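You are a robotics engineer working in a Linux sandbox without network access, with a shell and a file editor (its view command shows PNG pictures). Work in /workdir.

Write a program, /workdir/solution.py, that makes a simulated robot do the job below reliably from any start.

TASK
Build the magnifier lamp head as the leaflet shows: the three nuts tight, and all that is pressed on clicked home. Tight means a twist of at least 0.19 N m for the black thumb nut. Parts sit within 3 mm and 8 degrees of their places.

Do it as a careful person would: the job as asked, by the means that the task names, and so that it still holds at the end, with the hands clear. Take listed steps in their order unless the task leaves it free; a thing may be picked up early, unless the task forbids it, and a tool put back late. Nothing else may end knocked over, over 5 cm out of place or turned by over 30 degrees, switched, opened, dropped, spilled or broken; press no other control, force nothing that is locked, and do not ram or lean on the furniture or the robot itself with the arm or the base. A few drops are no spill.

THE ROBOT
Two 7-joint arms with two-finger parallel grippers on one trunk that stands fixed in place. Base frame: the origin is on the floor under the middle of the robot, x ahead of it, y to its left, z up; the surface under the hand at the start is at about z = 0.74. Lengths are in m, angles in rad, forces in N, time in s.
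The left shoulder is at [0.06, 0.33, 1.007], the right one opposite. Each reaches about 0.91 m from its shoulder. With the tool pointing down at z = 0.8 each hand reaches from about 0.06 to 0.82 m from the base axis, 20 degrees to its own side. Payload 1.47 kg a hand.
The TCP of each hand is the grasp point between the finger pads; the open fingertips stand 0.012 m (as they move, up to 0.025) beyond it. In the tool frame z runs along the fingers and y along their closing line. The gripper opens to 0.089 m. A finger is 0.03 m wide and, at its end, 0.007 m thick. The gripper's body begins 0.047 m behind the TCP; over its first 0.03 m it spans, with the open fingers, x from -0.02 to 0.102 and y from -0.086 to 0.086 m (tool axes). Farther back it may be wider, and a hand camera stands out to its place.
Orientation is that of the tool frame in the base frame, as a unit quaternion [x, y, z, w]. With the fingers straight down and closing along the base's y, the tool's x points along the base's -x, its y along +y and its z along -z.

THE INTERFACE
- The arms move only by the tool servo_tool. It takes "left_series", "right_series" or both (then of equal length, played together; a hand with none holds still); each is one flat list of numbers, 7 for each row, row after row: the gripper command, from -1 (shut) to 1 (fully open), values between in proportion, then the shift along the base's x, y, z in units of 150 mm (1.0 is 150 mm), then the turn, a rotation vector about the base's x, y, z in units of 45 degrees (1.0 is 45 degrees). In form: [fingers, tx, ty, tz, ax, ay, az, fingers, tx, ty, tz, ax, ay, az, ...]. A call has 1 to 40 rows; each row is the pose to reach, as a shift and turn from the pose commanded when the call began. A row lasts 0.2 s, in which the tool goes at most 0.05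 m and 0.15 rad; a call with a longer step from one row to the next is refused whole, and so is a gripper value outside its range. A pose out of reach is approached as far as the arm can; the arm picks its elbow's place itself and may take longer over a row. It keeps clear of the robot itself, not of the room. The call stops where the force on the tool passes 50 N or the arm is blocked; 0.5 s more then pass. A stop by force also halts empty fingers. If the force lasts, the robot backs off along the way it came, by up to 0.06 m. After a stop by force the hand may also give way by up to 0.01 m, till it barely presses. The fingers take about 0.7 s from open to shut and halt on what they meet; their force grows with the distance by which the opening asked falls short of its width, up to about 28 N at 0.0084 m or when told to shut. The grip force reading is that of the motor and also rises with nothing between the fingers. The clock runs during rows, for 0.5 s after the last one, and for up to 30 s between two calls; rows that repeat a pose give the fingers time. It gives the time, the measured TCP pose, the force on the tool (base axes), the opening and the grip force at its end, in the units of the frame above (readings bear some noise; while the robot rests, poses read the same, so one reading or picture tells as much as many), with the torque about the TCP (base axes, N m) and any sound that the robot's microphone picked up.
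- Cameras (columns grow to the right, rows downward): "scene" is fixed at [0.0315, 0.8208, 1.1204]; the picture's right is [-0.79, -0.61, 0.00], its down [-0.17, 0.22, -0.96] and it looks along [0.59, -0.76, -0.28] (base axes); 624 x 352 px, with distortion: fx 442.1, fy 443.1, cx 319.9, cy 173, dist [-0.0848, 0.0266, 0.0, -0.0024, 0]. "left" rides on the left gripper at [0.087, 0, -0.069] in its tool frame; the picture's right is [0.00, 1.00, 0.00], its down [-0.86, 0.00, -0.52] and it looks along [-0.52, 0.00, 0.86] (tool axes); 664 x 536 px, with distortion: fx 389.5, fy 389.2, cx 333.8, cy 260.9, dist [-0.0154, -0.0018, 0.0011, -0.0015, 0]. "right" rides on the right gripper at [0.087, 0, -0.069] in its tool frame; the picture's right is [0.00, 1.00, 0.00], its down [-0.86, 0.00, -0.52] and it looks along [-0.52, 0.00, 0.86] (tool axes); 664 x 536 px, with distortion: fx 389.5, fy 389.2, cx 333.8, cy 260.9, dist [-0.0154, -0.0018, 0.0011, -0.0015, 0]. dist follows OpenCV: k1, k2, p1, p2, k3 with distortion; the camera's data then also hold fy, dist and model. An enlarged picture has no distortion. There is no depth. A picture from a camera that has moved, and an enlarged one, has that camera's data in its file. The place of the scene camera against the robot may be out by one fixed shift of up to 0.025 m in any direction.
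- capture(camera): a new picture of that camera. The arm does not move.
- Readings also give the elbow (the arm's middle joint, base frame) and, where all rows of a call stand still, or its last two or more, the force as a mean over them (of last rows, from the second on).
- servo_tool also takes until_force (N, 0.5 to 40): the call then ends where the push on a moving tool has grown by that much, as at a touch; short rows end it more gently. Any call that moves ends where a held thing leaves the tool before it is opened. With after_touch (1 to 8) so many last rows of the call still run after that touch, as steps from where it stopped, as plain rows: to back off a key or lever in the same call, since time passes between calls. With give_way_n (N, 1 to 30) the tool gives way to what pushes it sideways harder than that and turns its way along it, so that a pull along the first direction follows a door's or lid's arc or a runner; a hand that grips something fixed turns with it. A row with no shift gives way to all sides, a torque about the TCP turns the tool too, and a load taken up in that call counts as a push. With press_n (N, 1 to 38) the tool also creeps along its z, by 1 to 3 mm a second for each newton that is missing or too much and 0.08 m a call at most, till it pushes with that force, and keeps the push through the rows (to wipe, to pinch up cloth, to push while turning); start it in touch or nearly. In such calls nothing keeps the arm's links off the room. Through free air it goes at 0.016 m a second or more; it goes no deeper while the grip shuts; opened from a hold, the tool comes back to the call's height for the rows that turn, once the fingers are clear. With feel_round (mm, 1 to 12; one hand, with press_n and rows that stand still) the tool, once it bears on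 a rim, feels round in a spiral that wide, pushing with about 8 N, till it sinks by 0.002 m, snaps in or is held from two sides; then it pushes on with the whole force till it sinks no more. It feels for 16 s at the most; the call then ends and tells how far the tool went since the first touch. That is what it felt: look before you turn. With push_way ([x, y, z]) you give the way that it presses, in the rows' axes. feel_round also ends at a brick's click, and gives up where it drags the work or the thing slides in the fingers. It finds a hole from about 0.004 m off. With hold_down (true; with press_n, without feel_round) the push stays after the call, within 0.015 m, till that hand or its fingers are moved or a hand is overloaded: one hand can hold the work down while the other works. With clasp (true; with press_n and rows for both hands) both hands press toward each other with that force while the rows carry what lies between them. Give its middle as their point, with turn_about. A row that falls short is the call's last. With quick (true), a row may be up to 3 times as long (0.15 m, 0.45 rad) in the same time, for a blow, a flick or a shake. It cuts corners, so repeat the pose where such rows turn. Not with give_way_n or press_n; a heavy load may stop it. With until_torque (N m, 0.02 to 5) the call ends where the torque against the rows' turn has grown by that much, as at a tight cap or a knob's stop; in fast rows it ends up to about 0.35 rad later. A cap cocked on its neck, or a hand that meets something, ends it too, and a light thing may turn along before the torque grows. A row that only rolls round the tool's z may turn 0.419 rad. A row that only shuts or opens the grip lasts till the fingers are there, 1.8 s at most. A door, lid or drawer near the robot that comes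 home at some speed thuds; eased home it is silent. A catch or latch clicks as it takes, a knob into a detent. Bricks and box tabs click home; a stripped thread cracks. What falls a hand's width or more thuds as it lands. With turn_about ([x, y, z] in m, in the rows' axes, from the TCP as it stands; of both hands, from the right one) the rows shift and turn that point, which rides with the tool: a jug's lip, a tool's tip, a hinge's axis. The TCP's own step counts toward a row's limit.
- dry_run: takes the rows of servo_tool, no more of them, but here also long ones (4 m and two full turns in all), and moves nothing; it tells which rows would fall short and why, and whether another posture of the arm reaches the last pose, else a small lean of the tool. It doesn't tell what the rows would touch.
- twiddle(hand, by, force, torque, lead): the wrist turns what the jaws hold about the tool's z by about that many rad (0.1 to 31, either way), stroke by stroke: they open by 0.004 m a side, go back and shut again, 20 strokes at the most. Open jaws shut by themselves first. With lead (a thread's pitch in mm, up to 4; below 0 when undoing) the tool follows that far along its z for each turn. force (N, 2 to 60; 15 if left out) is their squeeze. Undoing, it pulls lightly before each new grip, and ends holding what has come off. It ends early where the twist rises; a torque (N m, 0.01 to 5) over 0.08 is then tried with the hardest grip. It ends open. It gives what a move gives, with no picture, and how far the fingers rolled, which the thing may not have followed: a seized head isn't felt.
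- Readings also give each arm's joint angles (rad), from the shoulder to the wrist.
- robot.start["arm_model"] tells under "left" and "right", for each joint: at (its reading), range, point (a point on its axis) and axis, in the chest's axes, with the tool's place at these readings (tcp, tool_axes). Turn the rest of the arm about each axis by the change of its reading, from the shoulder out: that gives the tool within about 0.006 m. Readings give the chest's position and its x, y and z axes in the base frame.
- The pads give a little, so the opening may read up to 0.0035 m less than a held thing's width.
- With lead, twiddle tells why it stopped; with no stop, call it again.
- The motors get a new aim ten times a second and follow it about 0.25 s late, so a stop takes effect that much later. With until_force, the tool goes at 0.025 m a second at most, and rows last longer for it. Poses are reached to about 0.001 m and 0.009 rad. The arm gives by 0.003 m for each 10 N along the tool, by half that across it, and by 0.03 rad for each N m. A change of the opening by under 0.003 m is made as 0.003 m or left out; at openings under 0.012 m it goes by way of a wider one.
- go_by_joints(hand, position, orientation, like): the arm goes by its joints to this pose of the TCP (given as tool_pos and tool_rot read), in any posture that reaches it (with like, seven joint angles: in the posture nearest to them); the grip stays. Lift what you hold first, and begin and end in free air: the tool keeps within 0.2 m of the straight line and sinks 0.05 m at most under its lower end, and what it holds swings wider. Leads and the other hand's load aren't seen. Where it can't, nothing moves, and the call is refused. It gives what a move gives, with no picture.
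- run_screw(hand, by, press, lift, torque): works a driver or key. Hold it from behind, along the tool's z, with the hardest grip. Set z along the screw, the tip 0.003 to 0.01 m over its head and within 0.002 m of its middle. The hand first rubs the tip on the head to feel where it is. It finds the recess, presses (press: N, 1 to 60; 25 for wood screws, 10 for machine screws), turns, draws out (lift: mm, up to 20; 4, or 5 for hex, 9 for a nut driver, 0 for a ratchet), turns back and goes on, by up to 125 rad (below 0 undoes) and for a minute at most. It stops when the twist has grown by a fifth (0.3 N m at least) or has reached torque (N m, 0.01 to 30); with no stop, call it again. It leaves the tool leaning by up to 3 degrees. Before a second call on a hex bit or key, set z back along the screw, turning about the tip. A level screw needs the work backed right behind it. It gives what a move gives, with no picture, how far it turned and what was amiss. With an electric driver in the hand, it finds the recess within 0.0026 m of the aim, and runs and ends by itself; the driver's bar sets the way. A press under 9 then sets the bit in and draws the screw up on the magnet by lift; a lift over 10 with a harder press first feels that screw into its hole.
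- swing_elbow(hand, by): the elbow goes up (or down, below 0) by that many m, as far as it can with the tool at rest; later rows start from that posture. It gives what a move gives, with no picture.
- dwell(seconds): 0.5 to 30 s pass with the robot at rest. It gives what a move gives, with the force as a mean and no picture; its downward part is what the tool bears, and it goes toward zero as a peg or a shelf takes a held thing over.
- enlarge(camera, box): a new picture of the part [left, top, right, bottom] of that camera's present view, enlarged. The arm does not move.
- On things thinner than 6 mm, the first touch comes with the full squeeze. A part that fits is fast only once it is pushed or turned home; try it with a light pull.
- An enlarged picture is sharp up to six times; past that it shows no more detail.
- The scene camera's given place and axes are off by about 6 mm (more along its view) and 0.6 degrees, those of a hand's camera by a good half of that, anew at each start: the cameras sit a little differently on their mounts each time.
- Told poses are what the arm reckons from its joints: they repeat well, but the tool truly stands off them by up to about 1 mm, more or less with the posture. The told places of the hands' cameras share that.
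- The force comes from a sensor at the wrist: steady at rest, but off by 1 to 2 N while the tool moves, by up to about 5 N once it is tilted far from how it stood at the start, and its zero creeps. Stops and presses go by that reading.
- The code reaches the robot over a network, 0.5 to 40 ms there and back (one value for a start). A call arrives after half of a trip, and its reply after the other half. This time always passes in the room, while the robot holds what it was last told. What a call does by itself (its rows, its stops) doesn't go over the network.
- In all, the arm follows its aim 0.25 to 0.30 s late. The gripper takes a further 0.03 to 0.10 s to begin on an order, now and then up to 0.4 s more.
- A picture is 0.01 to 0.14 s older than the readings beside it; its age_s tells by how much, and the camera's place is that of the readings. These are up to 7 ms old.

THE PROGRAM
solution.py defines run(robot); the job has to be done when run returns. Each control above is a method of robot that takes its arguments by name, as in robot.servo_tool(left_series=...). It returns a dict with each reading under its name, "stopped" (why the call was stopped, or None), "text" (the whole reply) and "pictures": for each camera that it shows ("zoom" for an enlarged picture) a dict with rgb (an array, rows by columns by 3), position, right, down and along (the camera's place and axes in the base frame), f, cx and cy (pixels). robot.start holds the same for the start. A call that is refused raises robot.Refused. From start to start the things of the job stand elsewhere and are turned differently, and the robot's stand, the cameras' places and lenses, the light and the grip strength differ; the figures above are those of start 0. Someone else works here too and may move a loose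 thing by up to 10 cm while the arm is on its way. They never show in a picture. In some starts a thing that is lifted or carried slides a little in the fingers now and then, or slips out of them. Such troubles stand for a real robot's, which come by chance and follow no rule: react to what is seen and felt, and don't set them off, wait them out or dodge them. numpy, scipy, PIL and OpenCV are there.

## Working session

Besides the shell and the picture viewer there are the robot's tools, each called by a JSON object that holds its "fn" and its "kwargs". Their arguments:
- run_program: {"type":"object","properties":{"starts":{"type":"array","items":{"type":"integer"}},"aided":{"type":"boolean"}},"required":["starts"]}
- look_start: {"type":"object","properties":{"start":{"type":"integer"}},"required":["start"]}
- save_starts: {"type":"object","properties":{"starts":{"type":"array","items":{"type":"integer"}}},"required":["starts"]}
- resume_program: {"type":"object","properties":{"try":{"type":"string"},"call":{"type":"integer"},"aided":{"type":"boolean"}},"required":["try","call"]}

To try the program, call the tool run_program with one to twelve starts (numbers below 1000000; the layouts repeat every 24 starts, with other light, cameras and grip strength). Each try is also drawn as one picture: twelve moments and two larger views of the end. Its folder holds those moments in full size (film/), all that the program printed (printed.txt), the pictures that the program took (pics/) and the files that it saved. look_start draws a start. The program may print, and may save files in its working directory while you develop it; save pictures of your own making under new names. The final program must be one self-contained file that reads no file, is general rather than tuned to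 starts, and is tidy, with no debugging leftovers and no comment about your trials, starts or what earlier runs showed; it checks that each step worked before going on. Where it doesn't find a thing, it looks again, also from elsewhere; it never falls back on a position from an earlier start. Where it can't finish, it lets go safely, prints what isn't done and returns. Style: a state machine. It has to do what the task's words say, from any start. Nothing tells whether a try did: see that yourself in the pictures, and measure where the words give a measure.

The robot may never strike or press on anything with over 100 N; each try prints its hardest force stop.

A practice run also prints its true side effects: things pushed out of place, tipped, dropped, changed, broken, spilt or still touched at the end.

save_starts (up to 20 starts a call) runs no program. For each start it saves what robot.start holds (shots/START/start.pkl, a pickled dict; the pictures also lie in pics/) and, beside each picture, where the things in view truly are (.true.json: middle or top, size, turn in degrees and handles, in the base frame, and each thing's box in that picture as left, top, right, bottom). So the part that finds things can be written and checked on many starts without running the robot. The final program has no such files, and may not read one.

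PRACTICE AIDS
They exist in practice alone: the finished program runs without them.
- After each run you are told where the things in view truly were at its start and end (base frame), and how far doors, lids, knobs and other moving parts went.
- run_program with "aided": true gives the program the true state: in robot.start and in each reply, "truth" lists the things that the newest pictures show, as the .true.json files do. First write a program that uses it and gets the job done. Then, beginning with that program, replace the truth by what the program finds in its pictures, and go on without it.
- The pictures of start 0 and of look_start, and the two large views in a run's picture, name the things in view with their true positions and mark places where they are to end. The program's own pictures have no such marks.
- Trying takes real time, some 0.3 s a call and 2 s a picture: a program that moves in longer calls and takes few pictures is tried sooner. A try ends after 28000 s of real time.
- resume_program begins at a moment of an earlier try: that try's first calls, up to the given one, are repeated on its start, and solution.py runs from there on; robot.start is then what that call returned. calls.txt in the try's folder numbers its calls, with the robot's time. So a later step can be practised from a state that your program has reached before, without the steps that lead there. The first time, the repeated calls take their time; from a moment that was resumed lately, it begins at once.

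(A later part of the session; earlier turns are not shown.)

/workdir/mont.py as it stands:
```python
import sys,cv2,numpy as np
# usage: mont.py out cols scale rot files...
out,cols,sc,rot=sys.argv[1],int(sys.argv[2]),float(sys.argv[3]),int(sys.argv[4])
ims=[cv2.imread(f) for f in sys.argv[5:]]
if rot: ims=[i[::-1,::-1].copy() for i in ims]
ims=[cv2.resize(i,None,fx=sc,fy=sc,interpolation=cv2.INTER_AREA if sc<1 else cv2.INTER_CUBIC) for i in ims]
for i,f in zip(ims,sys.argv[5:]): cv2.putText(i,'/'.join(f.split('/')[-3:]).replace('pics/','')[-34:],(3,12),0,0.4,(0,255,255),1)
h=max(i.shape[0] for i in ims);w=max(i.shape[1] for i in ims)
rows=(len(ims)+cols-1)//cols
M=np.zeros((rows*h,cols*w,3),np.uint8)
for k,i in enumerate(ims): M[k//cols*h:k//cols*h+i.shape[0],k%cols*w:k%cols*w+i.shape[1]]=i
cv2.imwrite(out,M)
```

```bash
cd /workdir; cat src/e_bench.py
```

```text
# ---------------------------------------------------------------------------------------------
# What is known of the bench
# ---------------------------------------------------------------------------------------------

@dataclass(eq=False)
class Thing:
    """A loose part.  Until it has been seen from near by, only its middle may be known."""
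    kind: Kind
    pose: Pose
    known: bool = True

    @property
    def middle(self):
        return self.pose @ self.kind.shape.middle

    def obstacle(self):
        if self.known:
            return self.kind.shape, self.pose
        radius = self.kind.shape.radius / MM
        return Shape([Tube(0, radius + 1, -10, 1.6 * radius)]), self.pose.at_height(MAT_Z)


class Bench:
    """The mat, the leaflet behind it, the housing with what sits in it, and the loose parts."""

    def __init__(self, housing):
        self.housing = housing
        self.seated = {}
        self.things = []
        self.phantoms = []
        self.mat = self.leaflet = self.table = None

    def cover(self):
        """The shapes and poses of the parts that sit in the housing."""
        return [(seat.kind.shape, self.housing @ pose) for seat, pose in self.seated.items()]

    def scenery(self):
        return [(HOUSING, self.housing), *self.cover()]

    def obstacles(self, but=None):
        """All that is in the way; mere patches of colour in the housing are likely its own."""
        return [self.leaflet, *self.scenery(),
                *(thing.obstacle() for thing in self.things if thing is not but
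                  and (thing.known or not self.in_housing(thing.middle)))]

    def in_housing(self, points):
        x, y, _ = np.moveaxis(self.housing.inverse() @ points / MM, -1, 0)
        return (np.hypot(x, y) < 105) | ((abs(x - 140) < 45) & (abs(y) < 31))

    def covers_stack(self, thing):
        """Whether the thing is one of the stacked rings, and lies on the housing."""
        return thing.kind.stacked and self.in_housing(thing.middle)

    def nearest_to(self, point, but):
        """The loose thing that comes nearest to a point at which the fingers lack room."""
        def distance(thing):
            shape, pose = thing.obstacle()
            return shape.distance(pose.inverse() @ point)

        near = [thing for thing in self.things if thing is not but and distance(thing) < 0.07]
        if not near:
            raise Trouble(f"no hand can get to the seat of the {but.kind.name}")
        return min(near, key=distance)

    def above_ground(self, points):
        shape, pose = self.mat
        return np.minimum(points[..., 2] - TABLE_Z, shape.distance(pose.inverse() @ points))

    def room(self, points, but=None, enough=0.01):
        """How far each point is from the nearest obstacle, up to what is enough."""
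        room = np.full(len(points), enough)
        for shape, pose in self.obstacles(but):
            near = np.linalg.norm(points - pose @ shape.middle, axis=1) < shape.radius + enough
            if near.any():
                room[near] = np.minimum(room[near], shape.distance(pose.inverse() @ points[near]))
        return room

    def clearance(self, points, but=None):
        """The least distance from the obstacles; below 0 also for points that graze the ground."""
        if self.above_ground(points).min() < 1 * MM:
            return -1 * MM
        return self.room(points, but).min()

    def wrist_clearance(self, middles):
        table = self.table.distance(self.mat[1].inverse() @ middles)
        return min(table.min(), self.room(middles, enough=0.1).min()) - WRIST_RADIUS

    def free_spots(self, thing):
        """Places on the mat with room for the thing, and how much room there is to spare."""
        (shape, pose), radius = self.mat, thing.kind.shape.radius
        half = shape.solids[0].high[:2] - min(radius + 0.01, 0.07)
        grid = itertools.product(*(np.linspace(-h, h, int(h / 0.01)) for h in half), [4 * MM])
        spots = pose @ np.array(list(grid))
        spare = self.room(spots, thing, radius + 0.045) - radius
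        free = (spare > (0.022 if thing.kind.small else 0.004)) & (
            np.linalg.norm(spots - self.housing.p, axis=1) > 0.1)
        return spots[free] - 4 * MM * UP, spare[free]

    def misfit(self, pose, seat):
        """How far a part at this pose is beside its seat, how high it is in mm, and its tilt."""
        inside = self.housing.inverse() @ pose
        return apart(inside.p, seat.pose().p), inside.p[2] / MM, inside.tilt

    def sits_in(self, thing, seat):
        beside, height, tilt = self.misfit(thing.pose, seat)
        if seat.kind.stacked:
            return beside < 2.5 * MM and abs(height - seat.home) + 45 * tilt < 2.2
        return (beside < 2.5 * MM and height < seat.entered
                and tilt < (8 if seat.kind.small else 3) * DEG)

    def find_mat(self, views):
        chart = Chart(self.housing.p[:2] - (0.3, 0.55), self.housing.p[:2] + (0.35, 0.55))
        blue = chart.blend(views, MAT_Z, [view.painted(MAT_BLUE) for view in views]) > 0.5
        blue = cv2.morphologyEx(blue.astype(np.uint8), cv2.MORPH_OPEN, np.ones((7, 7)))
        borders = cv2.findContours(blue, cv2.RETR_EXTERNAL, cv2.CHAIN_APPROX_NONE)[0]
        borders = [border for border in borders if cv2.contourArea(border) * chart.CELL ** 2 > 0.01]
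        if not borders:
            raise Trouble("the mat is not in sight")
        cells = np.concatenate(borders)[:, 0]
        axes = level(yaw=wrap(cv2.minAreaRect(cells)[2] * DEG, np.pi / 2))
        points = (chart.points(MAT_Z)[cells[:, 1], cells[:, 0]] @ axes.R)[:, :2]
        low, high = (np.array([np.median(row[abs(row - end(row)) < 7 * MM]) for row in points.T])
                     for end in (np.min, np.max))
        self.lay_out(axes @ Pose((*(low + high) / 2, MAT_Z)), *((high - low) / 2 / MM + 2))

    def lay_out(self, pose, x, y):
        """Notes the mat, and what the arms keep out of: the leaflet and the neighbours' places."""
        self.mat = Shape([Block((-x, -y, -20), (x, y, 0))]), pose
        self.table = Shape([Block((-x - 60, -y - 50, -100), (x + 300, y + 50, 0)),
                            *(Block((-x - 100, side * (y + 50), -100), (x + 300, side * 1000, 70))
                              for side in (1, -1))])
        self.leaflet = (Shape([Block((0, -240, -150), (300, 240, 0))]),
                        pose @ Pose((x * MM + 0.02, 0, TABLE_Z - MAT_Z), turn((0, -52 * DEG, 0))))

    def chart(self):
        shape, pose = self.mat
        half = shape.solids[0].high[:2] + 0.12
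        return Chart(pose.p[:2] - half, pose.p[:2] + half)

    def on_table(self, points):
        """Which points are over the table, and not behind the leaflet's foot."""
        shape, pose = self.mat
        x, y, _ = np.moveaxis(pose.inverse() @ points, -1, 0)
        half_x, half_y, _ = shape.solids[0].high
        back = half_x + np.where(abs(y) < 0.24, 0.02, 0.07)
        return (-half_x - 0.026 < x) & (x < back) & (abs(y) < half_y + 0.06)

    def find_small(self, views, kind):
        """Small patches of the kind's colour, the likeliest first."""
        chart = self.chart()
        inside = self.in_housing(chart.points(MAT_Z))
        z = MAT_Z + np.where(inside, 19, 5) * MM
        score = chart.blend(views, z, [view.painted(kind.paint) for view in views])
        score = cv2.GaussianBlur(score, (0, 0), 5 * MM / chart.CELL)
        score = cv2.morphologyEx(score, cv2.MORPH_TOPHAT,
                                 cv2.getStructuringElement(cv2.MORPH_ELLIPSE, (41, 41)))
        score = score * self.on_table(chart.points(MAT_Z))
        score[inside] *= 0.5 if kind.paint is BLACK else 0.9
        places = [np.append(place, z[index]) for place, index in chart.peaks(score, 0.2, 0.02, 16)]
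        alike = [(shape, pose) for shape, pose in self.obstacles() if shape in
                 [other.shape for other in KINDS if other.paint == kind.paint]]
        return [Thing(kind, Pose(place - kind.shape.middle), known=False) for place in places
                if all(shape.distance(pose.inverse() @ np.append(place[:2], pose.p[2] + 5 * MM))
                       > 8 * MM for shape, pose in alike)]

    def find_large(self, views, kind):
        def allowed(pose):
            return self.on_table(pose.p) and apart(pose.p, self.housing.p) > 0.02

        result = recognise_large(views, kind, self.chart(), self.scenery(), 0.3, allowed)
        return [Thing(kind, result.pose)] if result and result.share > 0.3 else []

    def take_stock(self, views, kinds):
        """Lists the loose parts of these kinds."""
        self.things = []
        for kind in sorted(kinds, key=lambda kind: kind.small):
            self.things += (self.find_small if kind.small else self.find_large)(views, kind)

    def has_twin(self, thing, middle):
        """Whether the part at this place is on the list already."""
        return any(other is not thing and other.kind is thing.kind and other.known
                   and apart(other.middle, middle) < 5 * MM for other in self.things)

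    def unknown_neighbours(self, thing):
        """The things that may be in the way of the fingers at this one."""
        return [other for other in self.things if not other.known
                and apart(other.middle, thing.middle) < 0.042 and not self.in_housing(other.middle)]

    def unknown_round_housing(self):
        """The things that may be in the way of the housing when it is shifted."""
        return [thing for thing in self.things if not thing.known
                and HOUSING.distance(self.housing.inverse() @ thing.middle) < 0.06
                and not self.in_housing(thing.middle)]

    def doubts(self, thing):
        """How often such a thing has been looked for there in vain."""
        return sum(other.kind is thing.kind and apart(other.middle, thing.middle) < 0.012
                   for other in self.phantoms)

    def buries(self, points):
        """Whether any of the points lie deep in the housing's own body."""
        return HOUSING.distance(self.housing.inverse() @ points).min() < -3.3 * MM

    def in_seat(self, views, seat):
        """Fits of the seat's part, at the heights at which it may sit or hang in the seat."""
        kind, cover = seat.kind, self.scenery()
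        heights = np.arange(seat.home, seat.mouth + 2, 3)
        fits = [fit(views, kind.shape, self.housing @ seat.pose(height), (2, 2, 3, 4, 4, 3),
                    (3, 2, 1.5, 1, 0.8, 0.7), cover) for height in heights]
        return [result for result in fits if paint_share(views, kind, result.pose) > 0.5]

    def recognise(self, views, thing, seat=None):
        """The thing's pose in pictures from near by, or None if it is not there."""
        kind, cover = thing.kind, self.scenery()
        fits = self.in_seat(views, seat) if seat else []
        if thing.known and not seat:
            fits.append(fit(views, kind.shape, thing.pose, (5, 5, 5, 6, 6, 8),
                            (4, 3, 2, 1.5, 1, 0.8, 0.7), cover))
        if kind.small:
            result = recognise_small(views, kind, thing.middle, cover)
            if result and not self.buries(result.pose @ kind.shape.skin(2 * MM)):
                fits.append(result)
        elif not fits or best_of(fits).share < 0.75:
            span = kind.shape.radius + 0.04
            chart = Chart(thing.middle[:2] - span, thing.middle[:2] + span)
            fits.append(recognise_large(views, kind, chart, cover, 0.6))
        best = best_of(filter(None, fits))
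        return best.pose if best and best.share > 0.6 and best.matched > 50 else None

    def refit(self, views, held=()):
        """Corrects the housing's pose if it is near the known one; tells whether that was so."""
        hooded = any(seat.kind is HOOD for seat in self.seated)
        for wide in ((), (8, 6, 5, 4)):
            result = fit(views, HOODED_HOUSING if hooded else HOUSING, self.housing,
                         (5, 5, 1.5, 0.2, 0.2, 5), (*wide, 3, 2, 1.5, 1, 0.8, 0.8),
                         [*self.cover(), *held])
            if result.share > 0.62 and result.matched > 30:
                self.housing = level(result.pose.p, result.pose.yaw)
                return True
        return False

    def locate(self, views, held=()):
        """Brings the housing's pose up to date from pictures taken over it."""
        if not self.refit(views, held):
            result = find_housing(views, self.housing, self.cover(), radius=0.12)
            if result is None:
                raise Trouble("the housing is not in sight")
            self.housing = level(result.pose.p, result.pose.yaw)
```

```bash
cd /workdir; cat src/c_vision.py
```

```text
# ---------------------------------------------------------------------------------------------
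# Pictures, and fitting shapes to them
# ---------------------------------------------------------------------------------------------

def tip_length(gap):
    """How far the fingertips stand beyond the TCP at this opening."""
    return np.sqrt(0.055 ** 2 - (gap / 2 - 0.00895) ** 2) - 0.03004


def fingers(gap):
    half, tip = gap / 2 / MM, tip_length(gap) / MM
    return Shape([block for side in (1, -1) for block in (
        Block((-16, side * half, tip - 39), (16, side * (half + 7), tip)),
        Block((-8, side * (half + 7), tip - 39), (8, side * (half + 13), tip - 8)),
        Block((-18, side * max(half - 16, 0), -47), (18, side * (half + 32), tip - 39)))])


def camera_pose(picture):
    axes = np.transpose([picture["right"], picture["down"], picture["along"]])
    return Pose(picture["position"], Rotation.from_matrix(axes).as_matrix())


@dataclass
class Camera:
    """A hand's camera: its told mount, the correction to that, and its white balance."""
    mount: Pose
    correction: Pose = field(default_factory=Pose)
    balance: object = 1.0


class View:
    """One picture of a hand's camera, with the camera's corrected pose.

    The camera's place is reckoned from the tool's, so that the two share their errors.
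    """

    def __init__(self, picture, camera, tool, gap):
        self.rgb, self.balance, self.tool, self.gap = picture["rgb"], camera.balance, tool, gap
        self.f, self.c = picture["f"], np.array([picture["cx"], picture["cy"]])
        axes = camera_pose(picture).R
        self.told = Pose(tool.p + axes @ camera.mount.R.T @ camera.mount.p, axes)
        self.camera = self.told @ camera.correction

    def tone(self):
        return cv2.GaussianBlur(np.sqrt(self.rgb.astype(np.float32) + 4), (0, 0), 0.7)

    def hsv(self):
        smooth = cv2.GaussianBlur((self.rgb * self.balance / 255).astype(np.float32), (0, 0), 1)
        return cv2.cvtColor(smooth, cv2.COLOR_RGB2HSV)

    def painted(self, paint):
        """1 for the pixels of this colour."""
        hue, saturation, value = cv2.split(self.hsv)
        brightness = value / np.percentile(value[::4, ::4], 60)
        return ((abs(wrap(hue - paint.hue, 360)) < paint.spread)
                & (paint.saturation[0] <= saturation) & (saturation <= paint.saturation[1])
                & (paint.brightness[0] <= brightness) & (brightness <= paint.brightness[1])
                ).astype(np.float32)

    def project(self, points):
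        local = (points - self.camera.p) @ self.camera.R
        return local[..., :2] / np.maximum(local[..., 2:], 1e-3) * self.f + self.c

    def depth(self, points):
        return (points - self.camera.p) @ self.camera.R[:, 2]

    def rays(self, pixels):
        flat = (np.asarray(pixels, float) - self.c) / self.f
        return np.concatenate([flat, np.ones_like(flat[..., :1])], axis=-1) @ self.camera.R.T

    def planes(self, pixels, normals):
        """The normals of the planes through the camera and lines in the picture."""
        offset = -(normals * (pixels - self.c)).sum(axis=-1, keepdims=True) / self.f
        planes = np.concatenate([normals, offset], axis=-1) @ self.camera.R.T
        return planes / np.linalg.norm(planes, axis=-1, keepdims=True)

    def shows(self, points, cover=()):
        """Which points are in the frame and hidden by neither the fingers nor the cover."""
        pixels = self.project(points)
        shown = np.all((pixels > 4) & (pixels < np.array(self.rgb.shape[1::-1]) - 5), axis=1)
        for shape, pose in [(fingers(self.gap), self.tool), *cover]:
            inward = pose.inverse()
            shown &= ~shape.hides(inward @ points, inward @ self.camera.p)
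        return shown

    def unobstructed(self):
        """1 for the pixels that look past the fingers."""
        height, width = self.rgb.shape[:2]
        pixels = np.stack(np.meshgrid(np.arange(2, width, 4), np.arange(2, height, 4)), axis=-1)
        shown = self.shows(self.camera.p + 0.3 * self.rays(pixels.reshape(-1, 2)))
        mask = cv2.erode(shown.reshape(pixels.shape[:2]).astype(np.float32), np.ones((5, 5)))
        return cv2.resize(mask, (width, height), interpolation=cv2.INTER_NEAREST)

    def sample(self, image, pixels):
        pixels = pixels.astype(np.float32)
        return cv2.remap(image, pixels[..., 0], pixels[..., 1], cv2.INTER_LINEAR)


def outline(view, points, count=48):
    """Rows of a point and its tangent, spread evenly round the outline of a convex hull."""
    pixels = view.project(points)
    order = cv2.convexHull(pixels.astype(np.float32), returnPoints=False)[:, 0]
    order = np.append(order, order[0])
    run = np.concatenate([[0], np.cumsum(np.linalg.norm(np.diff(pixels[order], axis=0), axis=1))])
    stations = (np.arange(count) + 0.5) / count * run[-1]
    side = np.searchsorted(run, stations) - 1
    a, b = points[order[side]], points[order[side + 1]]
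    share = (stations - run[side]) / (run[side + 1] - run[side])
    return np.hstack([a + share[:, None] * (b - a),
                      (b - a) / np.linalg.norm(b - a, axis=1, keepdims=True)])


def trace(view, shape, pose, window, cover=()):
    """Seeks the picture's edges within a window of the shape's visible ones.

    Gives the shape's points, the planes through the camera in which their edges were seen,
    and for each whether an edge was seen at all.
    """
    edges = np.hstack([pose @ shape.edges[:, :3], shape.edges[:, 3:] @ pose.R.T])
    eye = pose.inverse() @ view.camera.p
    grazed = np.abs(eye[2] - shape.edges[:, 2]) < np.sin(10 * DEG) * np.linalg.norm(eye)
    edges = edges[~grazed & ~shape.hides(shape.edges[:, :3], eye)]
    if shape.hull is not None:
        edges = np.vstack([edges, outline(view, pose @ shape.hull)])
    edges = edges[view.shows(edges[:, :3], cover)]
    if not len(edges):
        return np.zeros((0, 3)), np.zeros((0, 3)), np.zeros(0, bool)
    points = edges[:, :3]
    pixels = view.project(points)
    along = view.project(points + 1e-4 * edges[:, 3:]) - pixels
    along /= np.linalg.norm(along, axis=1, keepdims=True) + 1e-12
    normals = along[:, ::-1] * (1, -1)
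    spacing = np.maximum(window * view.f / view.depth(points), 1.5) / 10
    offsets = spacing[:, None] * np.arange(-11, 12)
    middle = pixels[:, None] + offsets[..., None] * normals[:, None]
    reach = np.maximum(spacing, 0.8)[:, None, None] * normals[:, None]
    change = sum(view.sample(view.tone, middle + reach + aside * along[:, None])
                 - view.sample(view.tone, middle - reach + aside * along[:, None])
                 for aside in (-1.5, 0, 1.5))
    strength = np.linalg.norm(change, axis=2) / 3
    before, at, after = strength[:, :-2], strength[:, 1:-1], strength[:, 2:]
    merit = np.sqrt(at) * ((at >= before) & (at >= after) & (at > 0.3))
    best = (merit * np.exp(-0.5 * (np.arange(-10, 11) / 7) ** 2)).argmax(axis=1)
    pick = np.arange(len(points)), best
    fraction = 0.5 * (before - after)[pick] / np.minimum((before - 2 * at + after)[pick], -1e-6)
    found = pixels + (spacing * (best - 10 + np.clip(fraction, -1, 1)))[:, None] * normals
    return points, view.planes(found, normals), merit[pick] > 0


@dataclass
class Fit:
    pose: Pose
    matched: int
    visible: int

    @property
    def share(self):
        return self.matched / max(self.visible, 1)

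    @property
    def merit(self):
        return self.matched - 0.5 * self.visible


def best_of(fits):
    return max(fits, key=lambda result: result.merit, default=None)


def fit(views, shape, pose, freedom, windows, cover=(), axes=np.eye(3)):
    """Moves the shape until its edges lie on those of the pictures.

    freedom says how far it may be from the given pose, in mm along and in degrees about the
    given axes; windows are the widths in mm within which edges are sought, round after round.
    """
    freedom = np.multiply(freedom, [MM] * 3 + [DEG] * 3)
    both = np.kron(np.eye(2), axes)
    stiffness = both @ np.diag(1 / np.square(freedom)) @ both.T
    moved = np.zeros(6)
    for window in np.multiply(windows, MM):
        traces = [trace(view, shape, pose, window, cover) for view in views]
        points, planes, seen = (np.concatenate(column) for column in zip(*traces))
        eyes = np.repeat([view.camera.p for view in views], [len(t[0]) for t in traces], axis=0)
        misses = (planes * (points - eyes)).sum(axis=1)
        slopes = np.hstack([planes, np.cross(points - pose.p, planes)])
        step = np.zeros(6)
        for _ in range(4):
            scale = 0.3 * window
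            weights = seen / (1 + ((misses + slopes @ step) / scale) ** 2) ** 2 / (3 * scale) ** 2
            step = -np.linalg.solve(slopes.T * weights @ slopes + stiffness,
                                    slopes.T * weights @ misses + stiffness @ moved)
        pose, moved = pose.nudged(step), moved + step
    return Fit(pose, int((seen & (np.abs(misses + slopes @ step) < 0.5 * window)).sum()), len(seen))


def calibrate(views, pose, cover):
    """How a camera truly sits on its mount, from views all round the housing at this pose.

    Gives the correction to the camera's told pose and the housing's pose, or None.
    """
    sights = []
    for view in views:
        result = find_housing([view], pose, cover, loose=True)
        if result:
            moved = [(shape, result.pose @ pose.inverse() @ at) for shape, at in cover]
            points, planes, seen = trace(view, HOUSING, result.pose, 0.8 * MM, moved)
            sights.append((view.told, result.pose.inverse() @ points[seen],
                           planes[seen] @ view.camera.R))
    if len(sights) < len(views) - 1:
        return None

    def unpack(x):
        return Pose(x[:3], turn(x[3:6])), pose.nudged(np.array([x[6], x[7], 0, 0, 0, x[8]]))

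    def misses(x):
        correction, housing = unpack(x)
        sways = x[9:].reshape(-1, 3)
        rows = [(planes * ((told.shifted(sway) @ correction).inverse() @ housing @ points))
                .sum(axis=1) / (0.3 * MM) for (told, points, planes), sway in zip(sights, sways)]
        return np.concatenate([*rows, x[:3] / (5 * MM), x[3:6] / (0.5 * DEG), x[9:] / (0.4 * MM)])

    solution = least_squares(misses, np.zeros(9 + 3 * len(sights)), x_scale=1e-3)
    return unpack(least_squares(misses, solution.x, x_scale=1e-3, loss="soft_l1").x)


class Chart:
    """A level grid over a stretch of the bench, onto which pictures are laid."""

    CELL = 1.5 * MM

    def __init__(self, low, high):
        self.low = np.array(low[:2], float)
        self.x, self.y = np.meshgrid(*(np.arange(a, b, self.CELL) for a, b in zip(low, high)))

    def points(self, z):
        return np.stack([self.x, self.y, np.full_like(self.x, z)], axis=-1)

    def blend(self, views, z, images):
        """The mean over the views of an image of each, as it falls on the plane at z."""
        total, count = 0.0, 0.0
        for view, image in zip(views, images):
            pixels = view.project(self.points(z))
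            shown = view.sample(view.unobstructed, pixels)
            total, count = total + view.sample(image, pixels) * shown, count + shown
        return total / np.maximum(count, 1)

    def grain(self, views, z):
        """Edges at the height z, as complex numbers whose angle is twice that of the edge."""
        total, count = 0.0, 0.0
        for view in views:
            pixels = view.project(self.points(z))
            shown = cv2.erode(view.sample(view.unobstructed, pixels), np.ones((3, 3)))
            tone = view.sample(view.tone, pixels)
            slope = cv2.Sobel(tone, cv2.CV_32F, 1, 0) + 1j * cv2.Sobel(tone, cv2.CV_32F, 0, 1)
            tensor = (slope ** 2).sum(axis=2)
            total, count = total - shown * tensor / (np.abs(tensor) + 8), count + shown
        return total / np.maximum(count, 1)

    def peaks(self, score, least, spacing, most=6):
        score = np.where(score >= cv2.dilate(score, np.ones((7, 7))), score, -np.inf)
        for _ in range(most):
            index = np.unravel_index(score.argmax(), score.shape)
            if score[index] < least:
                return
            yield np.array([self.x[index], self.y[index]]), index
            score[np.hypot(self.x - self.x[index], self.y - self.y[index]) < spacing] = -np.inf

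    def search(self, views, shape, z, yaws=(0.0,)):
        """Poses standing at z where the pictures show the shape's topmost edges, best first."""
        edges = shape.crest
        grain = self.grain(views, z + edges[0, 2])
        half = int(np.linalg.norm(edges[:, :2], axis=1).max() / self.CELL) + 4
        scores = []
        for yaw in yaws:
            cells = np.round((level(yaw=yaw) @ edges[:, :3])[:, :2] / self.CELL).astype(int) + half
            stencil = np.zeros((2 * half + 1,) * 2, complex)
            np.add.at(stencil, (cells[:, 1], cells[:, 0]),
                      np.exp(2j * (np.arctan2(edges[:, 4], edges[:, 3]) + yaw)) / len(edges))
            scores.append(sum(cv2.filter2D(part(grain).astype(np.float32), -1, part(stencil),
                                           borderType=cv2.BORDER_CONSTANT)
                              for part in (np.real, np.imag)))
        return [level((*place, z), yaws[np.array(scores)[(slice(None), *index)].argmax()])
                for place, index in self.peaks(np.max(scores, axis=0), 0.15, 0.03)]

    def search_askew(self, views, shape, yaws):
        """The same for a shape that may lean on other things: two poses for each attitude.

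        It goes in finer steps where there are few places and yaws to try.
        """
        stride, rings = (1, 9) if len(yaws) * self.x.size < 50000 else (2, 3)
        edges, layer, (rows, columns) = shape.crest[::3 - stride], 2.5 * MM * stride, self.x.shape
        steepest = 27 * MM / np.linalg.norm(edges[:, :2], axis=1).max()
        pad, lifts, spread = int(shape.radius / self.CELL) + 12, 16 // stride + 1, 16 // stride
        grains = np.array([np.pad(self.grain(views, MAT_Z + z), pad)
                           for z in np.arange(0, 0.13, layer)], np.complex64)
        leans = [0 * UP] + [steepest * ring / rings * heading(i * np.pi / 3 / ring)
                            for ring in range(1, rings + 1) for i in range(6 * ring)]
        found = []
        for R in (turn(lean) @ turn(UP * yaw) for lean, yaw in itertools.product(leans, yaws)):
            foot = (shape.points @ R[2]).min()
            cells = (edges[:, :3] @ R.T - UP * foot) / (self.CELL, self.CELL, layer) + (pad, pad, 0)
            ways = np.exp(-2j * azimuth(R @ edges[:, 3:].T)).astype(np.complex64)
            score = sum((grains[k:k + lifts, j:j + rows:stride, i:i + columns:stride] * way).real
                        for (i, j, k), way in zip(np.round(cells).astype(int), ways))
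            for _ in range(2):
                k, j, i = np.unravel_index(score.argmax(), score.shape)
                place = self.low + np.multiply((i, j), stride * self.CELL)
                found.append((score[k, j, i], Pose((*place, MAT_Z + k * layer - foot), R)))
                score[:, max(j - spread, 0):j + spread, max(i - spread, 0):i + spread] = -np.inf
        return [pose for _, pose in sorted(found, key=lambda pair: -pair[0])]


def find_housing(views, near, cover=(), loose=False, radius=0.02):
    """The housing's fit within a radius of this pose; cover is what sits in it there.

    A loose fit allows for a camera that is not calibrated yet.
    """
    freedom = (10, 10, 10, 1, 1, 12) if loose else (10, 10, 1.5, 0.2, 0.2, 12)
    chart = Chart(near.p[:2] - radius - 0.105, near.p[:2] + radius + 0.105)
    heights = MAT_Z + MM * np.array([0, -4, 4, -8, 8] if loose else [0, -2, 2])
    centres = [chart.search(views, HOUSING, z)[:2] for z in heights]
    centres = filter(None, itertools.chain(*itertools.zip_longest(*centres)))
    fits = []
    for swing, centre in itertools.product((0, 5, -5, 10, -10, 16, -16, 22, -22), centres):
        pose = level(centre.p, near.yaw + swing * DEG)
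        moved = [(shape, pose @ near.inverse() @ at) for shape, at in cover]
        fits.append(fit(views, HOUSING, pose, freedom, (5, 4, 3, 2, 1.5, 1, 0.8, 0.8), moved))
        if fits[-1].share > 0.66:
            break
    best = best_of(fits)
    return best if best and best.share > 0.55 and best.matched > 100 else None


def blob(view, paint, centre, radius):
    """The border pixels of the patch of this colour that lies in a ball about the centre."""
    middle, reach = view.project(centre), view.f * radius / view.depth(centre)
    disc = cv2.circle(np.zeros(view.rgb.shape[:2], np.uint8), middle.astype(int), int(reach), 1, -1)
    brush = cv2.getStructuringElement(cv2.MORPH_ELLIPSE, (2 * int(reach / 22) + 1,) * 2)
    mask = cv2.morphologyEx(disc * view.painted(paint).astype(np.uint8), cv2.MORPH_CLOSE, brush)
    mask = cv2.morphologyEx(mask, cv2.MORPH_OPEN, brush)
    borders = cv2.findContours(mask, cv2.RETR_EXTERNAL, cv2.CHAIN_APPROX_SIMPLE)[0]
    border = max(borders, key=lambda b: cv2.contourArea(cv2.convexHull(b)), default=None)
    if border is None or cv2.contourArea(cv2.convexHull(border)) < 0.25 * reach ** 2:
        return None
    return border[:, 0].astype(float)


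def all_attitudes(spins):
    """Turns that point a part's top in all directions, with each of these spins about it."""
    height = np.linspace(1, -1, 240)
    tops = [np.sqrt(1 - z * z) * heading(2.39996 * i) + z * UP for i, z in enumerate(height)]
    return np.array([turn(turn_onto(UP, top)) for top in tops])[:, None] @ spins


def candidates(views, kind, centre):
    """Poses, with their tops in different directions, that fill the coloured patch in each view."""
    shape, middle = kind.shape, kind.shape.middle
    hull = shape.hull - middle
    spins = np.arange(12 if kind.symmetry else 1) * 15 * DEG
    attitudes = all_attitudes(np.array([turn(UP * spin) for spin in spins])).reshape(-1, 3, 3)
    ways = np.array([heading(angle)[:2] for angle in np.arange(20) * np.pi / 10])
    for margin in (9 * MM, 3 * MM):
        planes, levels = [], []
        for view in views:
            border = blob(view, kind.paint, centre, np.linalg.norm(hull, axis=1).max() + margin)
            if border is None:
                return []
            planes.append(view.planes(border[(border @ ways.T).argmax(axis=0)], ways))
            levels.append(planes[-1] @ view.camera.p)
        planes = np.concatenate(planes)
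        room = np.concatenate(levels) - ((planes @ attitudes) @ hull.T).max(axis=2)
        weights = np.ones_like(room)
        for scale in np.array([4, 2, 1, 1]) * MM:
            weighted = planes.T * weights[:, None]
            centres = np.linalg.solve(weighted @ planes + 1e-6 * np.eye(3),
                                      weighted @ room[..., None])[..., 0]
            weights = 1 / (1 + ((room - centres @ planes.T) / scale) ** 2)
        order = np.argsort(-weights.sum(axis=1))
        centre = centres[order[0]]
    poses = []
    while len(order):
        R = attitudes[order[0]]
        poses.append(Pose(centres[order[0]] - R @ middle, R))
        order = order[attitudes[order, :, 2] @ R[:, 2] < np.cos(22 * DEG)]
    return poses


def recognise_small(views, kind, centre, cover):
    """The fit of a small part near this point, in whatever attitude it lies.

    A shadow may pass for its colour and mislead the first guesses, so more follow a poor fit.
    """
    def fitted(poses, windows=(2, 1.5, 1, 0.7, 0.7)):
        return sorted((fit(views, kind.shape, pose, (5, 5, 5, 17, 17, 17), windows, cover)
                       for pose in poses), key=lambda result: -result.merit)

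    turns = [turn((angle * DEG, 0, 0)) for angle in (0, 180, *[90, -90] * bool(kind.symmetry))]
    pivots = [kind.shape.middle + UP * rise * MM for rise in (0, 2)]
    steps = np.array(list(itertools.product((-2, 0, 2), (-2, 0, 2), (-2, 0, 2)))) * MM
    open_views = [view for view in views if view.shows(centre[None], cover)[0]]
    guesses, fits = candidates(open_views if len(open_views) > 1 else views, kind, centre), []
    for batch in (guesses[:14], guesses[14:]):
        rough = fitted(batch)
        fits += fitted((result.pose @ Pose(pivot - R @ pivot, R) for result in rough[:2]
                        for R in turns for pivot in pivots), (3, 2, 1.5, 1, 0.7, 0.7))
        for result in [best_of(fits), *rough[:4]]:
            if result and best_of(fits).share < 0.8:
                fits += fitted(map(result.pose.shifted, steps))
        if not fits or best_of(fits).share >= 0.8:
            break
    return best_of(fits)


def fit_held(view, kind, expected):
    """The fit of a held part.  A ring shows enough to be found where it has slid in the pads."""
    still = fit([view], kind.shape, expected, (1, 0.5, 1, 1, 4, 1), (1.5, 1, 0.7, 0.7),
                axes=view.tool.R)
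    if still.share > 0.75 or not isinstance(kind.body, Ring):
        return still
    (_, across, down), pad = view.tool.R.T, view.tool @ (UP * 0.015)
    fits = []
    for x, z, angle in itertools.product((0, -2, 2, -4, 4, -6, 6), (0, -3, 3, 6), (0, -8, 8)):
        pose = expected.shifted(-pad) @ level(yaw=x / kind.body.radius)
        pose = Pose(pad + down * z * MM, turn(across * angle * DEG)) @ pose
        fits.append(fit([view], kind.shape, pose, (4,) * 6, (2, 1.5, 1, 0.7, 0.7)))
    return best_of([still, *(result for result in fits if result.share > 0.8)])


def paint_share(views, kind, pose):
    """How much of the part's top has the part's colour in the pictures, were it at this pose."""
    points = pose @ kind.shape.solids[0].lid()
    samples = np.concatenate([view.sample(view.painted(kind.paint), view.project(points)[None])[0]
                              [view.shows(points)] for view in views])
    return samples.mean() if len(samples) else 0.0


def recognise_large(views, kind, chart, cover, enough, allowed=lambda pose: True):
    """The best fit on the chart of a large part that has its colour.

    It is sought flat on the mat, and askew if that does not give a fit with enough of a share.
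    """
    yaws = np.arange(36 if kind.symmetry == 2 else 1) * 5 * DEG
    spins = np.arange(12 if kind.symmetry == 3 else 1) * 10 * DEG

    def fitted(pose):
        return fit(views, kind.shape, pose, (7, 7, 6, 7, 7, 10), (6, 5, 4, 3, 2, 1.5, 1, 0.8, 0.8),
                   cover)

    def best_from(poses):
        poses = (pose for pose in poses if allowed(pose) and paint_share(views, kind, pose) > 0.2)
        fits = [result for result in map(fitted, itertools.islice(poses, 24))
                if paint_share(views, kind, result.pose) > 0.5]
        return best_of(fitted(result.pose @ level(yaw=spin)) for spin in spins
                       for result in sorted(fits, key=lambda result: -result.merit)[:2])

    flat = best_from(chart.search(views, kind.shape, MAT_Z, yaws))
    if flat and flat.share > enough:
        return flat
    askew = best_from(chart.search_askew(views, kind.shape, yaws[::2]))
    return best_of(filter(None, [flat, askew]))
```

```bash
cd /workdir; cat src/b_parts.py; sed -n 345,390p src/g_job.py
```

```text
# ---------------------------------------------------------------------------------------------
# The parts, in mm.  Each stands on its own origin; the housing's neck points along its x.
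# ---------------------------------------------------------------------------------------------

STUDS = [60 * heading(angle * DEG)[:2] for angle in (0, 120, 240)]
SOCKETS = [84 * heading(angle * DEG)[:2] for angle in (30, 150, 270, 330, 90, 210)]
DRIVER_BAY, FUSE_BAY, HOOD_SEAT = (131.3, 0), (163.2, 0), (143.4, 0)

HOUSING = Shape(
    [Tube(38.8, 101.1, 0, 8), Tube(97.8, 101.1, 0, 27.9), Tube(46.6, 49, 0, 19.8),
     Block((98, -29, 0), (183, 29, 7.8)), Block((183, -14, 0), (207, 14, 20)),
     *walls(DRIVER_BAY, 13.5, 16.5, 2.4, 14), *walls(FUSE_BAY, 5.4, 9.4, 2.4, 14),
     *(Tube(0, 2.3, 0, 17, (x, y)) for x in (112.1, 174.7) for y in (-18.4, 18.4)),
     *(Tube(9.4, 11.9, 0, 14.5, at) for at in SOCKETS),
     *(Tube(0, 5.9, 0, 28.6, at) for at in STUDS), *(Tube(0, 3, 0, 46, at) for at in STUDS)],
    [circle(101.1, 27.9, count=90), circle(97.8, 27.9, count=90), circle(97.8, 8, count=45),
     circle(38.8, 7.8, count=30), circle(49, 19.9, count=30),
     *(circle(r, z, at, count) for at in SOCKETS
       for r, z, count in ((11.9, 14.5, 12), (11.9, 8, 16), (9.4, 8, 16), (3.1, 8.1, 10))),
     *(segment((102, y, 7), (183, y, 7), 14) for y in (-28.9, 28.9)),
     *(rectangle(x + wall, y + wall, z, at, 6) for wall, z in ((0, 8), (2.4, 8), (2.4, 14))
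       for x, y, at in ((13.5, 16.5, DRIVER_BAY), (5.4, 9.4, FUSE_BAY)))])
HOODED_HOUSING = Shape(HOUSING.solids, [HOUSING.edges, rectangle(37.4, 24.5, 34.6, HOOD_SEAT, 16)])


@dataclass(frozen=True)
class Paint:
    """A colour: hue and its spread in degrees, and ranges of saturation and of brightness.

    A brightness of 1 is that of the picture as a whole.
    """
    hue: float = 0.0
    spread: float = 181.0
    saturation: tuple = (0.0, 1.0)
    brightness: tuple = (0.0, np.inf)


BLACK = Paint(saturation=(0, 0.3), brightness=(0, 0.6))
PALE = Paint(saturation=(0, 0.25), brightness=(0.7, np.inf))
MAT_BLUE = Paint(213, 20, (0.25, 1))
MAT_RGB = np.array([76.0, 96.0, 121.0])


@dataclass
class Hold:
    """Where two fingers can take a part: between contacts that lie a width apart along an axis.

    Below the height floor the part itself is in their way.
    """
    axis: np.ndarray
    width: float
    contacts: np.ndarray
    floor: float = -np.inf


@dataclass(frozen=True)
class Round:
    """The body of a part that is taken across its diameter or by its ends."""
    radius: float
    bottom: float
    top: float

    def holds(self, up):
        line = np.linspace(self.bottom, self.top, 12)[:, None] * UP * MM
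        angles = range(0, 180, 15) if abs(up[2]) > 0.99 else (90, 70, 110)
        spins = azimuth(up) + np.multiply(angles, DEG)
        end = circle(0.4 * self.radius, self.top / 2, count=12)[:, :3]
        return [*(Hold(heading(spin), 2 * self.radius * MM, line) for spin in spins),
                Hold(UP, self.top * MM, end)]

    def reach(self, corner):
        """The middle between the fingers when the tool's x points along the part's x."""
        return 2 * self.radius * MM, np.array([corner[0], 0, corner[1]]) * MM


@dataclass(frozen=True)
class Box:
    """The body of a part that is taken by two opposite faces."""
    size: tuple

    def holds(self, up):
        size = np.multiply(self.size, MM)
        grid = np.array(list(itertools.product(np.linspace(-0.4, 0.4, 5), repeat=3))) * size
        return [Hold(axis, size[i], grid[grid[:, i] == 0] + UP * size / 2)
                for i, axis in enumerate(np.eye(3))]

    def reach(self, corner):
        return self.size[1] * MM, np.array([corner[0], 0, corner[1]]) * MM


@dataclass(frozen=True)
class Ring:
    """The wall of a part that is pinched: the pads touch it as if it were this thick."""
    radius: float
    thickness: float
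    bottom: float
    top: float

    def holds(self, up):
        patch = np.array([(self.radius, y, z) for y in (-12, 0, 12)
                          for z in np.linspace(self.bottom, self.top, 6)]) * MM
        return [Hold(heading(spin), self.thickness * MM, level(yaw=spin) @ patch, self.bottom * MM)
                for spin in np.arange(24) * 15 * DEG]

    def reach(self, corner):
        return self.thickness * MM, np.array([corner[0], self.radius, corner[1]]) * MM


class Fixing(enum.Enum):
    LAID = enum.auto()
    SCREWED = enum.auto()
    PRESSED = enum.auto()
    PRESSED_BY_BOTH = enum.auto()


@dataclass(frozen=True, eq=False)
class Kind:
    """A kind of part.

    symmetry: how many turns about its z look and fit alike; 0 for a round part.
    grips: ways to hold it while it is put in, as the tool's pitch in degrees and the x and z
    of the fingertips' low corner on the part.
    straddle: the opening of the fingers while they press on its top.
    """
    name: str
    shape: Shape
    paint: Paint
    body: object
    symmetry: int
    grips: tuple
    fixing: Fixing
    straddle: float = 0.0
    letting_go: float = 6 * MM

    @property
    def small(self):
        return self.shape.radius < 0.03

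    @property
    def stacked(self):
        """Whether it is one of the rings that lie loose on each other until the nuts hold them."""
        return self.fixing is Fixing.LAID


def bulb(name, paint):
    shape = Shape([Tube(0, 9, 0, 18.1)], [circle(6, 18.1, count=24)],
                  lathed((7.8, 0), (9, 1.2), (9, 17.05), (7.95, 18.1), (3, 18.5)))
    grips = (0, -10.5, 9), (0, -21.5, 9), (10, -21, 8), (20, -15, 8)
    return Kind(name, shape, paint, Round(9, 1.2, 17.5), 0, grips, Fixing.PRESSED)


CUSHION = Kind(
    "cushion ring",
    Shape([Tube(39.4, 45.1, 0, 9)], [circle(39.4, 9), circle(39.4, 0)],
          lathed((43.8, 0), (45.08, 1.3), (45.08, 8), (44.1, 9))),
    BLACK, Ring(40.5, 7.6, 0, 9), 0, ((0, -16, 3.3),), Fixing.LAID)
LENS = Kind(
    "magnifier lens",
    Shape([Tube(40.3, 45.07, 0, 15), Tube(0, 45, 0, 4)], [circle(40.3, 15), circle(45.07, 15)],
          lathed((45.07, 1.5), (45.07, 15))),
    PALE, Ring(41, 6.7, 4, 15), 0, ((0, -16, 8),), Fixing.LAID)
CLAMP = Kind(
    "clamp ring",
    Shape([Tube(40.35, 44.05, 0, 12.5), Tube(40.35, 48.8, 0, 2.4),
           *(Tube(3.55, 9.35, 0, 2.4, at) for at in STUDS)],
          [circle(40.35, 12.5), circle(44.05, 12.5), circle(40.35, 0),
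           *(circle(3.55, 2.4, at, 16) for at in STUDS),
           *(circle(9.35, 2.4, at, 12, (angle - 80, angle + 80))
             for at, angle in zip(STUDS, (0, 120, 240)))]),
    Paint(178, 16, (0.35, 1)), Ring(40.6, 5.6, 2.4, 12.5), 3, ((0, -16, 5),), Fixing.LAID)
NUT = Kind(
    "thumb nut",
    Shape([Tube(0, 12.33, 4.1, 14), Tube(0, 7.33, 0, 4.2)],
          [circle(3.23, 14, count=12), circle(7.33, 0, count=16), circle(12.33, 14, count=24),
           circle(12.33, 4.1, count=24)],
          lathed((7.33, 0), (12.33, 4.1), (12.33, 14))),
    BLACK, Round(12.2, 4.1, 14), 0, ((0, -16, 7),), Fixing.SCREWED)
YELLOW_BULB = bulb("yellow bulb unit", Paint(49, 11, (0.35, 1)))
PURPLE_BULB = bulb("purple bulb unit", Paint(265, 22, (0.2, 1)))
FUSE = Kind(
    "fuse",
    Shape([Block((-5.05, -9, 0), (5.05, 9, 19))],
          [circle(1.5, 19, (0, y), 10) for y in (-5, 5)], rounded_box(10.1, 18, 19, 1.2)),
    Paint(-6, 17, (0.3, 1)), Box((10.1, 18, 19)), 2,
    ((0, -16, 10), (15, -9, 9.5), (25, -8, 9), (35, -7, 8.5)), Fixing.PRESSED)
DRIVER = Kind(
    "lamp driver",
    Shape([Block((-13.05, -16, 0), (13.05, 16, 21.2))],
          [segment((-8, y + side, 21.2), (8, y + side, 21.2), 4)
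           for y in (-9, -3, 3, 9) for side in (-1.1, 1.1)], rounded_box(26.1, 32, 21.2, 1.4)),
    Paint(123, 27, (0.22, 1)), Box((26.1, 32, 21.2)), 2,
    ((0, -16, 11), (15, -11, 9), (25, -10, 8.5)), Fixing.PRESSED)
HOOD = Kind(
    "neck hood",
    Shape([Block((-37.4, -24.5, 0), (37.4, 24.5, 26)), Tube(0, 2.4, 0, 36.4)],
          [rectangle(37.4, 24.5, 26, count=12), rectangle(37.4, 24.5, 0, count=8)]),
    PALE, Box((74.8, 49, 26)), 2, ((0, -16, 12), (15, -14, 9), (25, -12, 7), (35, -10, 6)),
    Fixing.PRESSED, straddle=18 * MM)
KNOB = Kind(
    "dimmer knob",
    Shape([Tube(0, 9, 0, 15.4), Tube(0, 10.64, 0, 13.8)],
          [circle(9, 15.4, count=12), circle(10.64, 13.8, count=24), circle(2.6, 0, count=16)],
          lathed((10.9, 0), (10.64, 13.8), (9, 15.4))),
    Paint(22, 8, (0.6, 1)), Round(10.7, 0.5, 14), 0,
    ((0, -16, 5), (15, -9, 3), (25, -7, 2.5), (35, -6, 2)), Fixing.PRESSED)
DIFFUSER = Kind(
    "diffuser ring",
    Shape([Tube(76, 79, 6, 19), Tube(76, 105, 6, 9), Tube(102, 105, 0, 9)],
          [circle(76, 19, count=72), circle(76, 6, count=72)],
          lathed((105, 0), (105, 7.8), (104, 9))),
    PALE, Ring(76.8, 4.2, 9, 19), 0, ((0, -16, 11.5),), Fixing.PRESSED_BY_BOTH)


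@dataclass(frozen=True, eq=False)
class Seat:
    """A part's place in the housing.

    Its foot first meets something at the height mouth, has surely gone in below the height
    entered, and ends at the height home.
    """
    kind: Kind
    at: tuple
    mouth: float
    entered: float
    home: float

    @property
    def clear_at(self):
        """The height down to which the fingers have to be able to bring it."""
        return self.home if self.kind.fixing is Fixing.PRESSED else self.entered

    def pose(self, height=None):
        return Pose(np.array([*self.at, self.home if height is None else height]) * MM)


LEAFLET = [Seat(CUSHION, (0, 0), 19.8, 18, 8), Seat(LENS, (0, 0), 19.8, 18.6, 17),
           Seat(CLAMP, (0, 0), 46, 36, 32), *(Seat(NUT, at, 46, 43, 34.8) for at in STUDS),
           *(Seat(YELLOW_BULB, at, 16, 14.7, 8) for at in SOCKETS[:3]),
           *(Seat(PURPLE_BULB, at, 16, 14.7, 8) for at in SOCKETS[3:]),
           Seat(FUSE, FUSE_BAY, 14, 11.5, 8), Seat(DRIVER, DRIVER_BAY, 14, 11.5, 8),
           Seat(HOOD, HOOD_SEAT, 30, 15, 8.6), Seat(KNOB, HOOD_SEAT, 44.4, 42, 36),
           Seat(DIFFUSER, (0, 0), 28, 26, 22)]
KINDS = list(dict.fromkeys(seat.kind for seat in LEAFLET))
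            thing.pose, thing.known = thing.pose.shifted(0.5 * drag), not thing.kind.small
        arm.rise()
        return State.INSPECT

    def pick(self):
        plan, thing, bench = self.plan, self.thing, self.bench
        arm, shape = self.use(plan.arm), thing.kind.shape
        arm.opening = max(plan.opening, 0.045)
        across = plan.pick.R[:, 1]
        away = UP - across * across[2]
        hover = plan.pick.shifted(away * 0.04)
        arm.travel(arm.overhead(hover))
        arm.approach(hover, 0.01)
        view = arm.look(thing.middle, shape.radius + 0.02)
        result = fit([view], shape, thing.pose, (3, 3, 0.3, 0.5, 0.5, 3), (3, 2, 1, 0.8, 0.8),
                     bench.scenery())
        if result.share < 0.5 or apart(result.pose.p, thing.pose.p) > 2.5 * MM:
            return State.INSPECT
        arm.opening = plan.opening
        arm.settle(plan.pick.shifted(away * 0.018), 0.7 * MM)
        arm.approach(plan.pick, 2 * MM)
        arm.settle(plan.pick, 0.4 * MM)
        arm.snapped = False
        arm.grip(0.0)
        arm.rest()
        plan.grasp = plan.grasp @ Pose((plan.pick.inverse() @ arm.pose.p) * (1, 0, 1))
        self.carrying = True
        self.feel_hold()
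        arm.rise()
        sag = LOAD_Z - (arm.pose @ plan.grasp.inverse() @ shape.points)[:, 2].min()
        if sag > 0:
            arm.shift(UP * sag, 0.013)
        self.feel_hold()
        return State.SET_DOWN if plan.finishers else State.ALIGN

    def holding(self):
        return self.carrying and -3.5 * MM < self.arm.gap - self.plan.width < 2.5 * MM

    def feel_hold(self):
        if not self.holding():
            raise Trouble(f"the fingers hold {self.arm.gap / MM:.1f} mm, not the "
                          f"{self.thing.kind.name}")

    def see_hold(self):
        """Learns from a picture how the thing sits in the fingers, for it may have slid."""
        self.feel_hold()
```

```bash
cd /workdir; for s in 62 66 67; do echo == $s; cat runs/046_start$s/printed.txt; ls runs/046_start$s | head -20; done; cat /tmp/idx.py /tmp/mont.py
```

```text
== 62
ALIGN: the yellow bulb unit has moved in the fingers
INSPECT: the housing is not in sight
SURVEY: the housing is not in sight
SURVEY: the housing is not in sight
SURVEY: the housing is not in sight
SURVEY: the housing is not in sight
SURVEY: the housing is not in sight
SURVEY: the housing is not in sight
SURVEY: the housing is not in sight
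SURVEY: the housing is not in sight
SURVEY: the housing is not in sight
SURVEY: the housing is not in sight
Not done: diffuser ring not fitted
calls.txt
film
film.png
pics
printed.txt
solution.py
== 66
INSPECT: the thumb nut is not where it was
INSPECT: the thumb nut is not where it was
INSPECT: the thumb nut is not where it was
The lamp head is built.
calls.txt
film
film.png
pics
printed.txt
solution.py
== 67
INSPECT: the thumb nut is not where it was
INSPECT: the thumb nut is not where it was
CHOOSE: no thumb nut is in sight
CHOOSE: no thumb nut is in sight
INSPECT: the housing is not in sight
CHOOSE: no thumb nut is in sight
CHOOSE: no thumb nut is in sight
CHOOSE: no thumb nut is in sight
CHOOSE: no thumb nut is in sight
CHOOSE: no thumb nut is in sight
INSPECT: the housing is not in sight
CHOOSE: no thumb nut is in sight
Not done: thumb nut not fitted, yellow bulb unit not fitted, yellow bulb unit not fitted, yellow bulb unit not fitted, purple bulb unit not fitted, purple bulb unit not fitted, purple bulb unit not fitted, fuse not fitted, lamp driver not fitted, neck hood not fitted, dimmer knob not fitted, diffuser ring not fitted, thumb nut not tight, thumb nut not tight, thumb nut not tight
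calls.txt
film
film.png
pics
printed.txt
solution.py
import sys,glob
run,t0,t1=sys.argv[1],float(sys.argv[2]),float(sys.argv[3])
calls=[l.split() for l in open(f'runs/{run}/calls.txt')]
en=[(int(c[0]),float(c[1])) for c in calls if c[3]=='enlarge']
pics=sorted(int(f.split('/')[-1].split('_')[0]) for f in glob.glob(f'runs/{run}/pics/*_zoom.png'))
gaps=[(calls[i][0],calls[i][1]) for i in range(1,len(calls)) if float(calls[i][1])-float(calls[i-1][1])>9 and calls[i-1][3]=='enlarge']
print(run,len(en),len(pics),'gaps',gaps)
print(' '.join(f'{p}(c{c}@{t:.0f})' for (c,t),p in zip(en,pics) if t0<t<t1))
import sys,cv2,numpy as np
run,cols,scale=sys.argv[1],int(sys.argv[2]),float(sys.argv[3]); ims=[]
for n in sys.argv[4:]:
    im=cv2.imread(f'runs/{run}/pics/{int(n):03d}_zoom.png')
    im=cv2.resize(im,(int(664*scale),int(536*scale))); cv2.putText(im,n,(5,22),0,0.7,(0,255,255),2); ims.append(im)
while len(ims)%cols: ims.append(ims[0]*0)
cv2.imwrite('/tmp/m.png',np.vstack([np.hstack(ims[i:i+cols]) for i in range(0,len(ims),cols)]))
```

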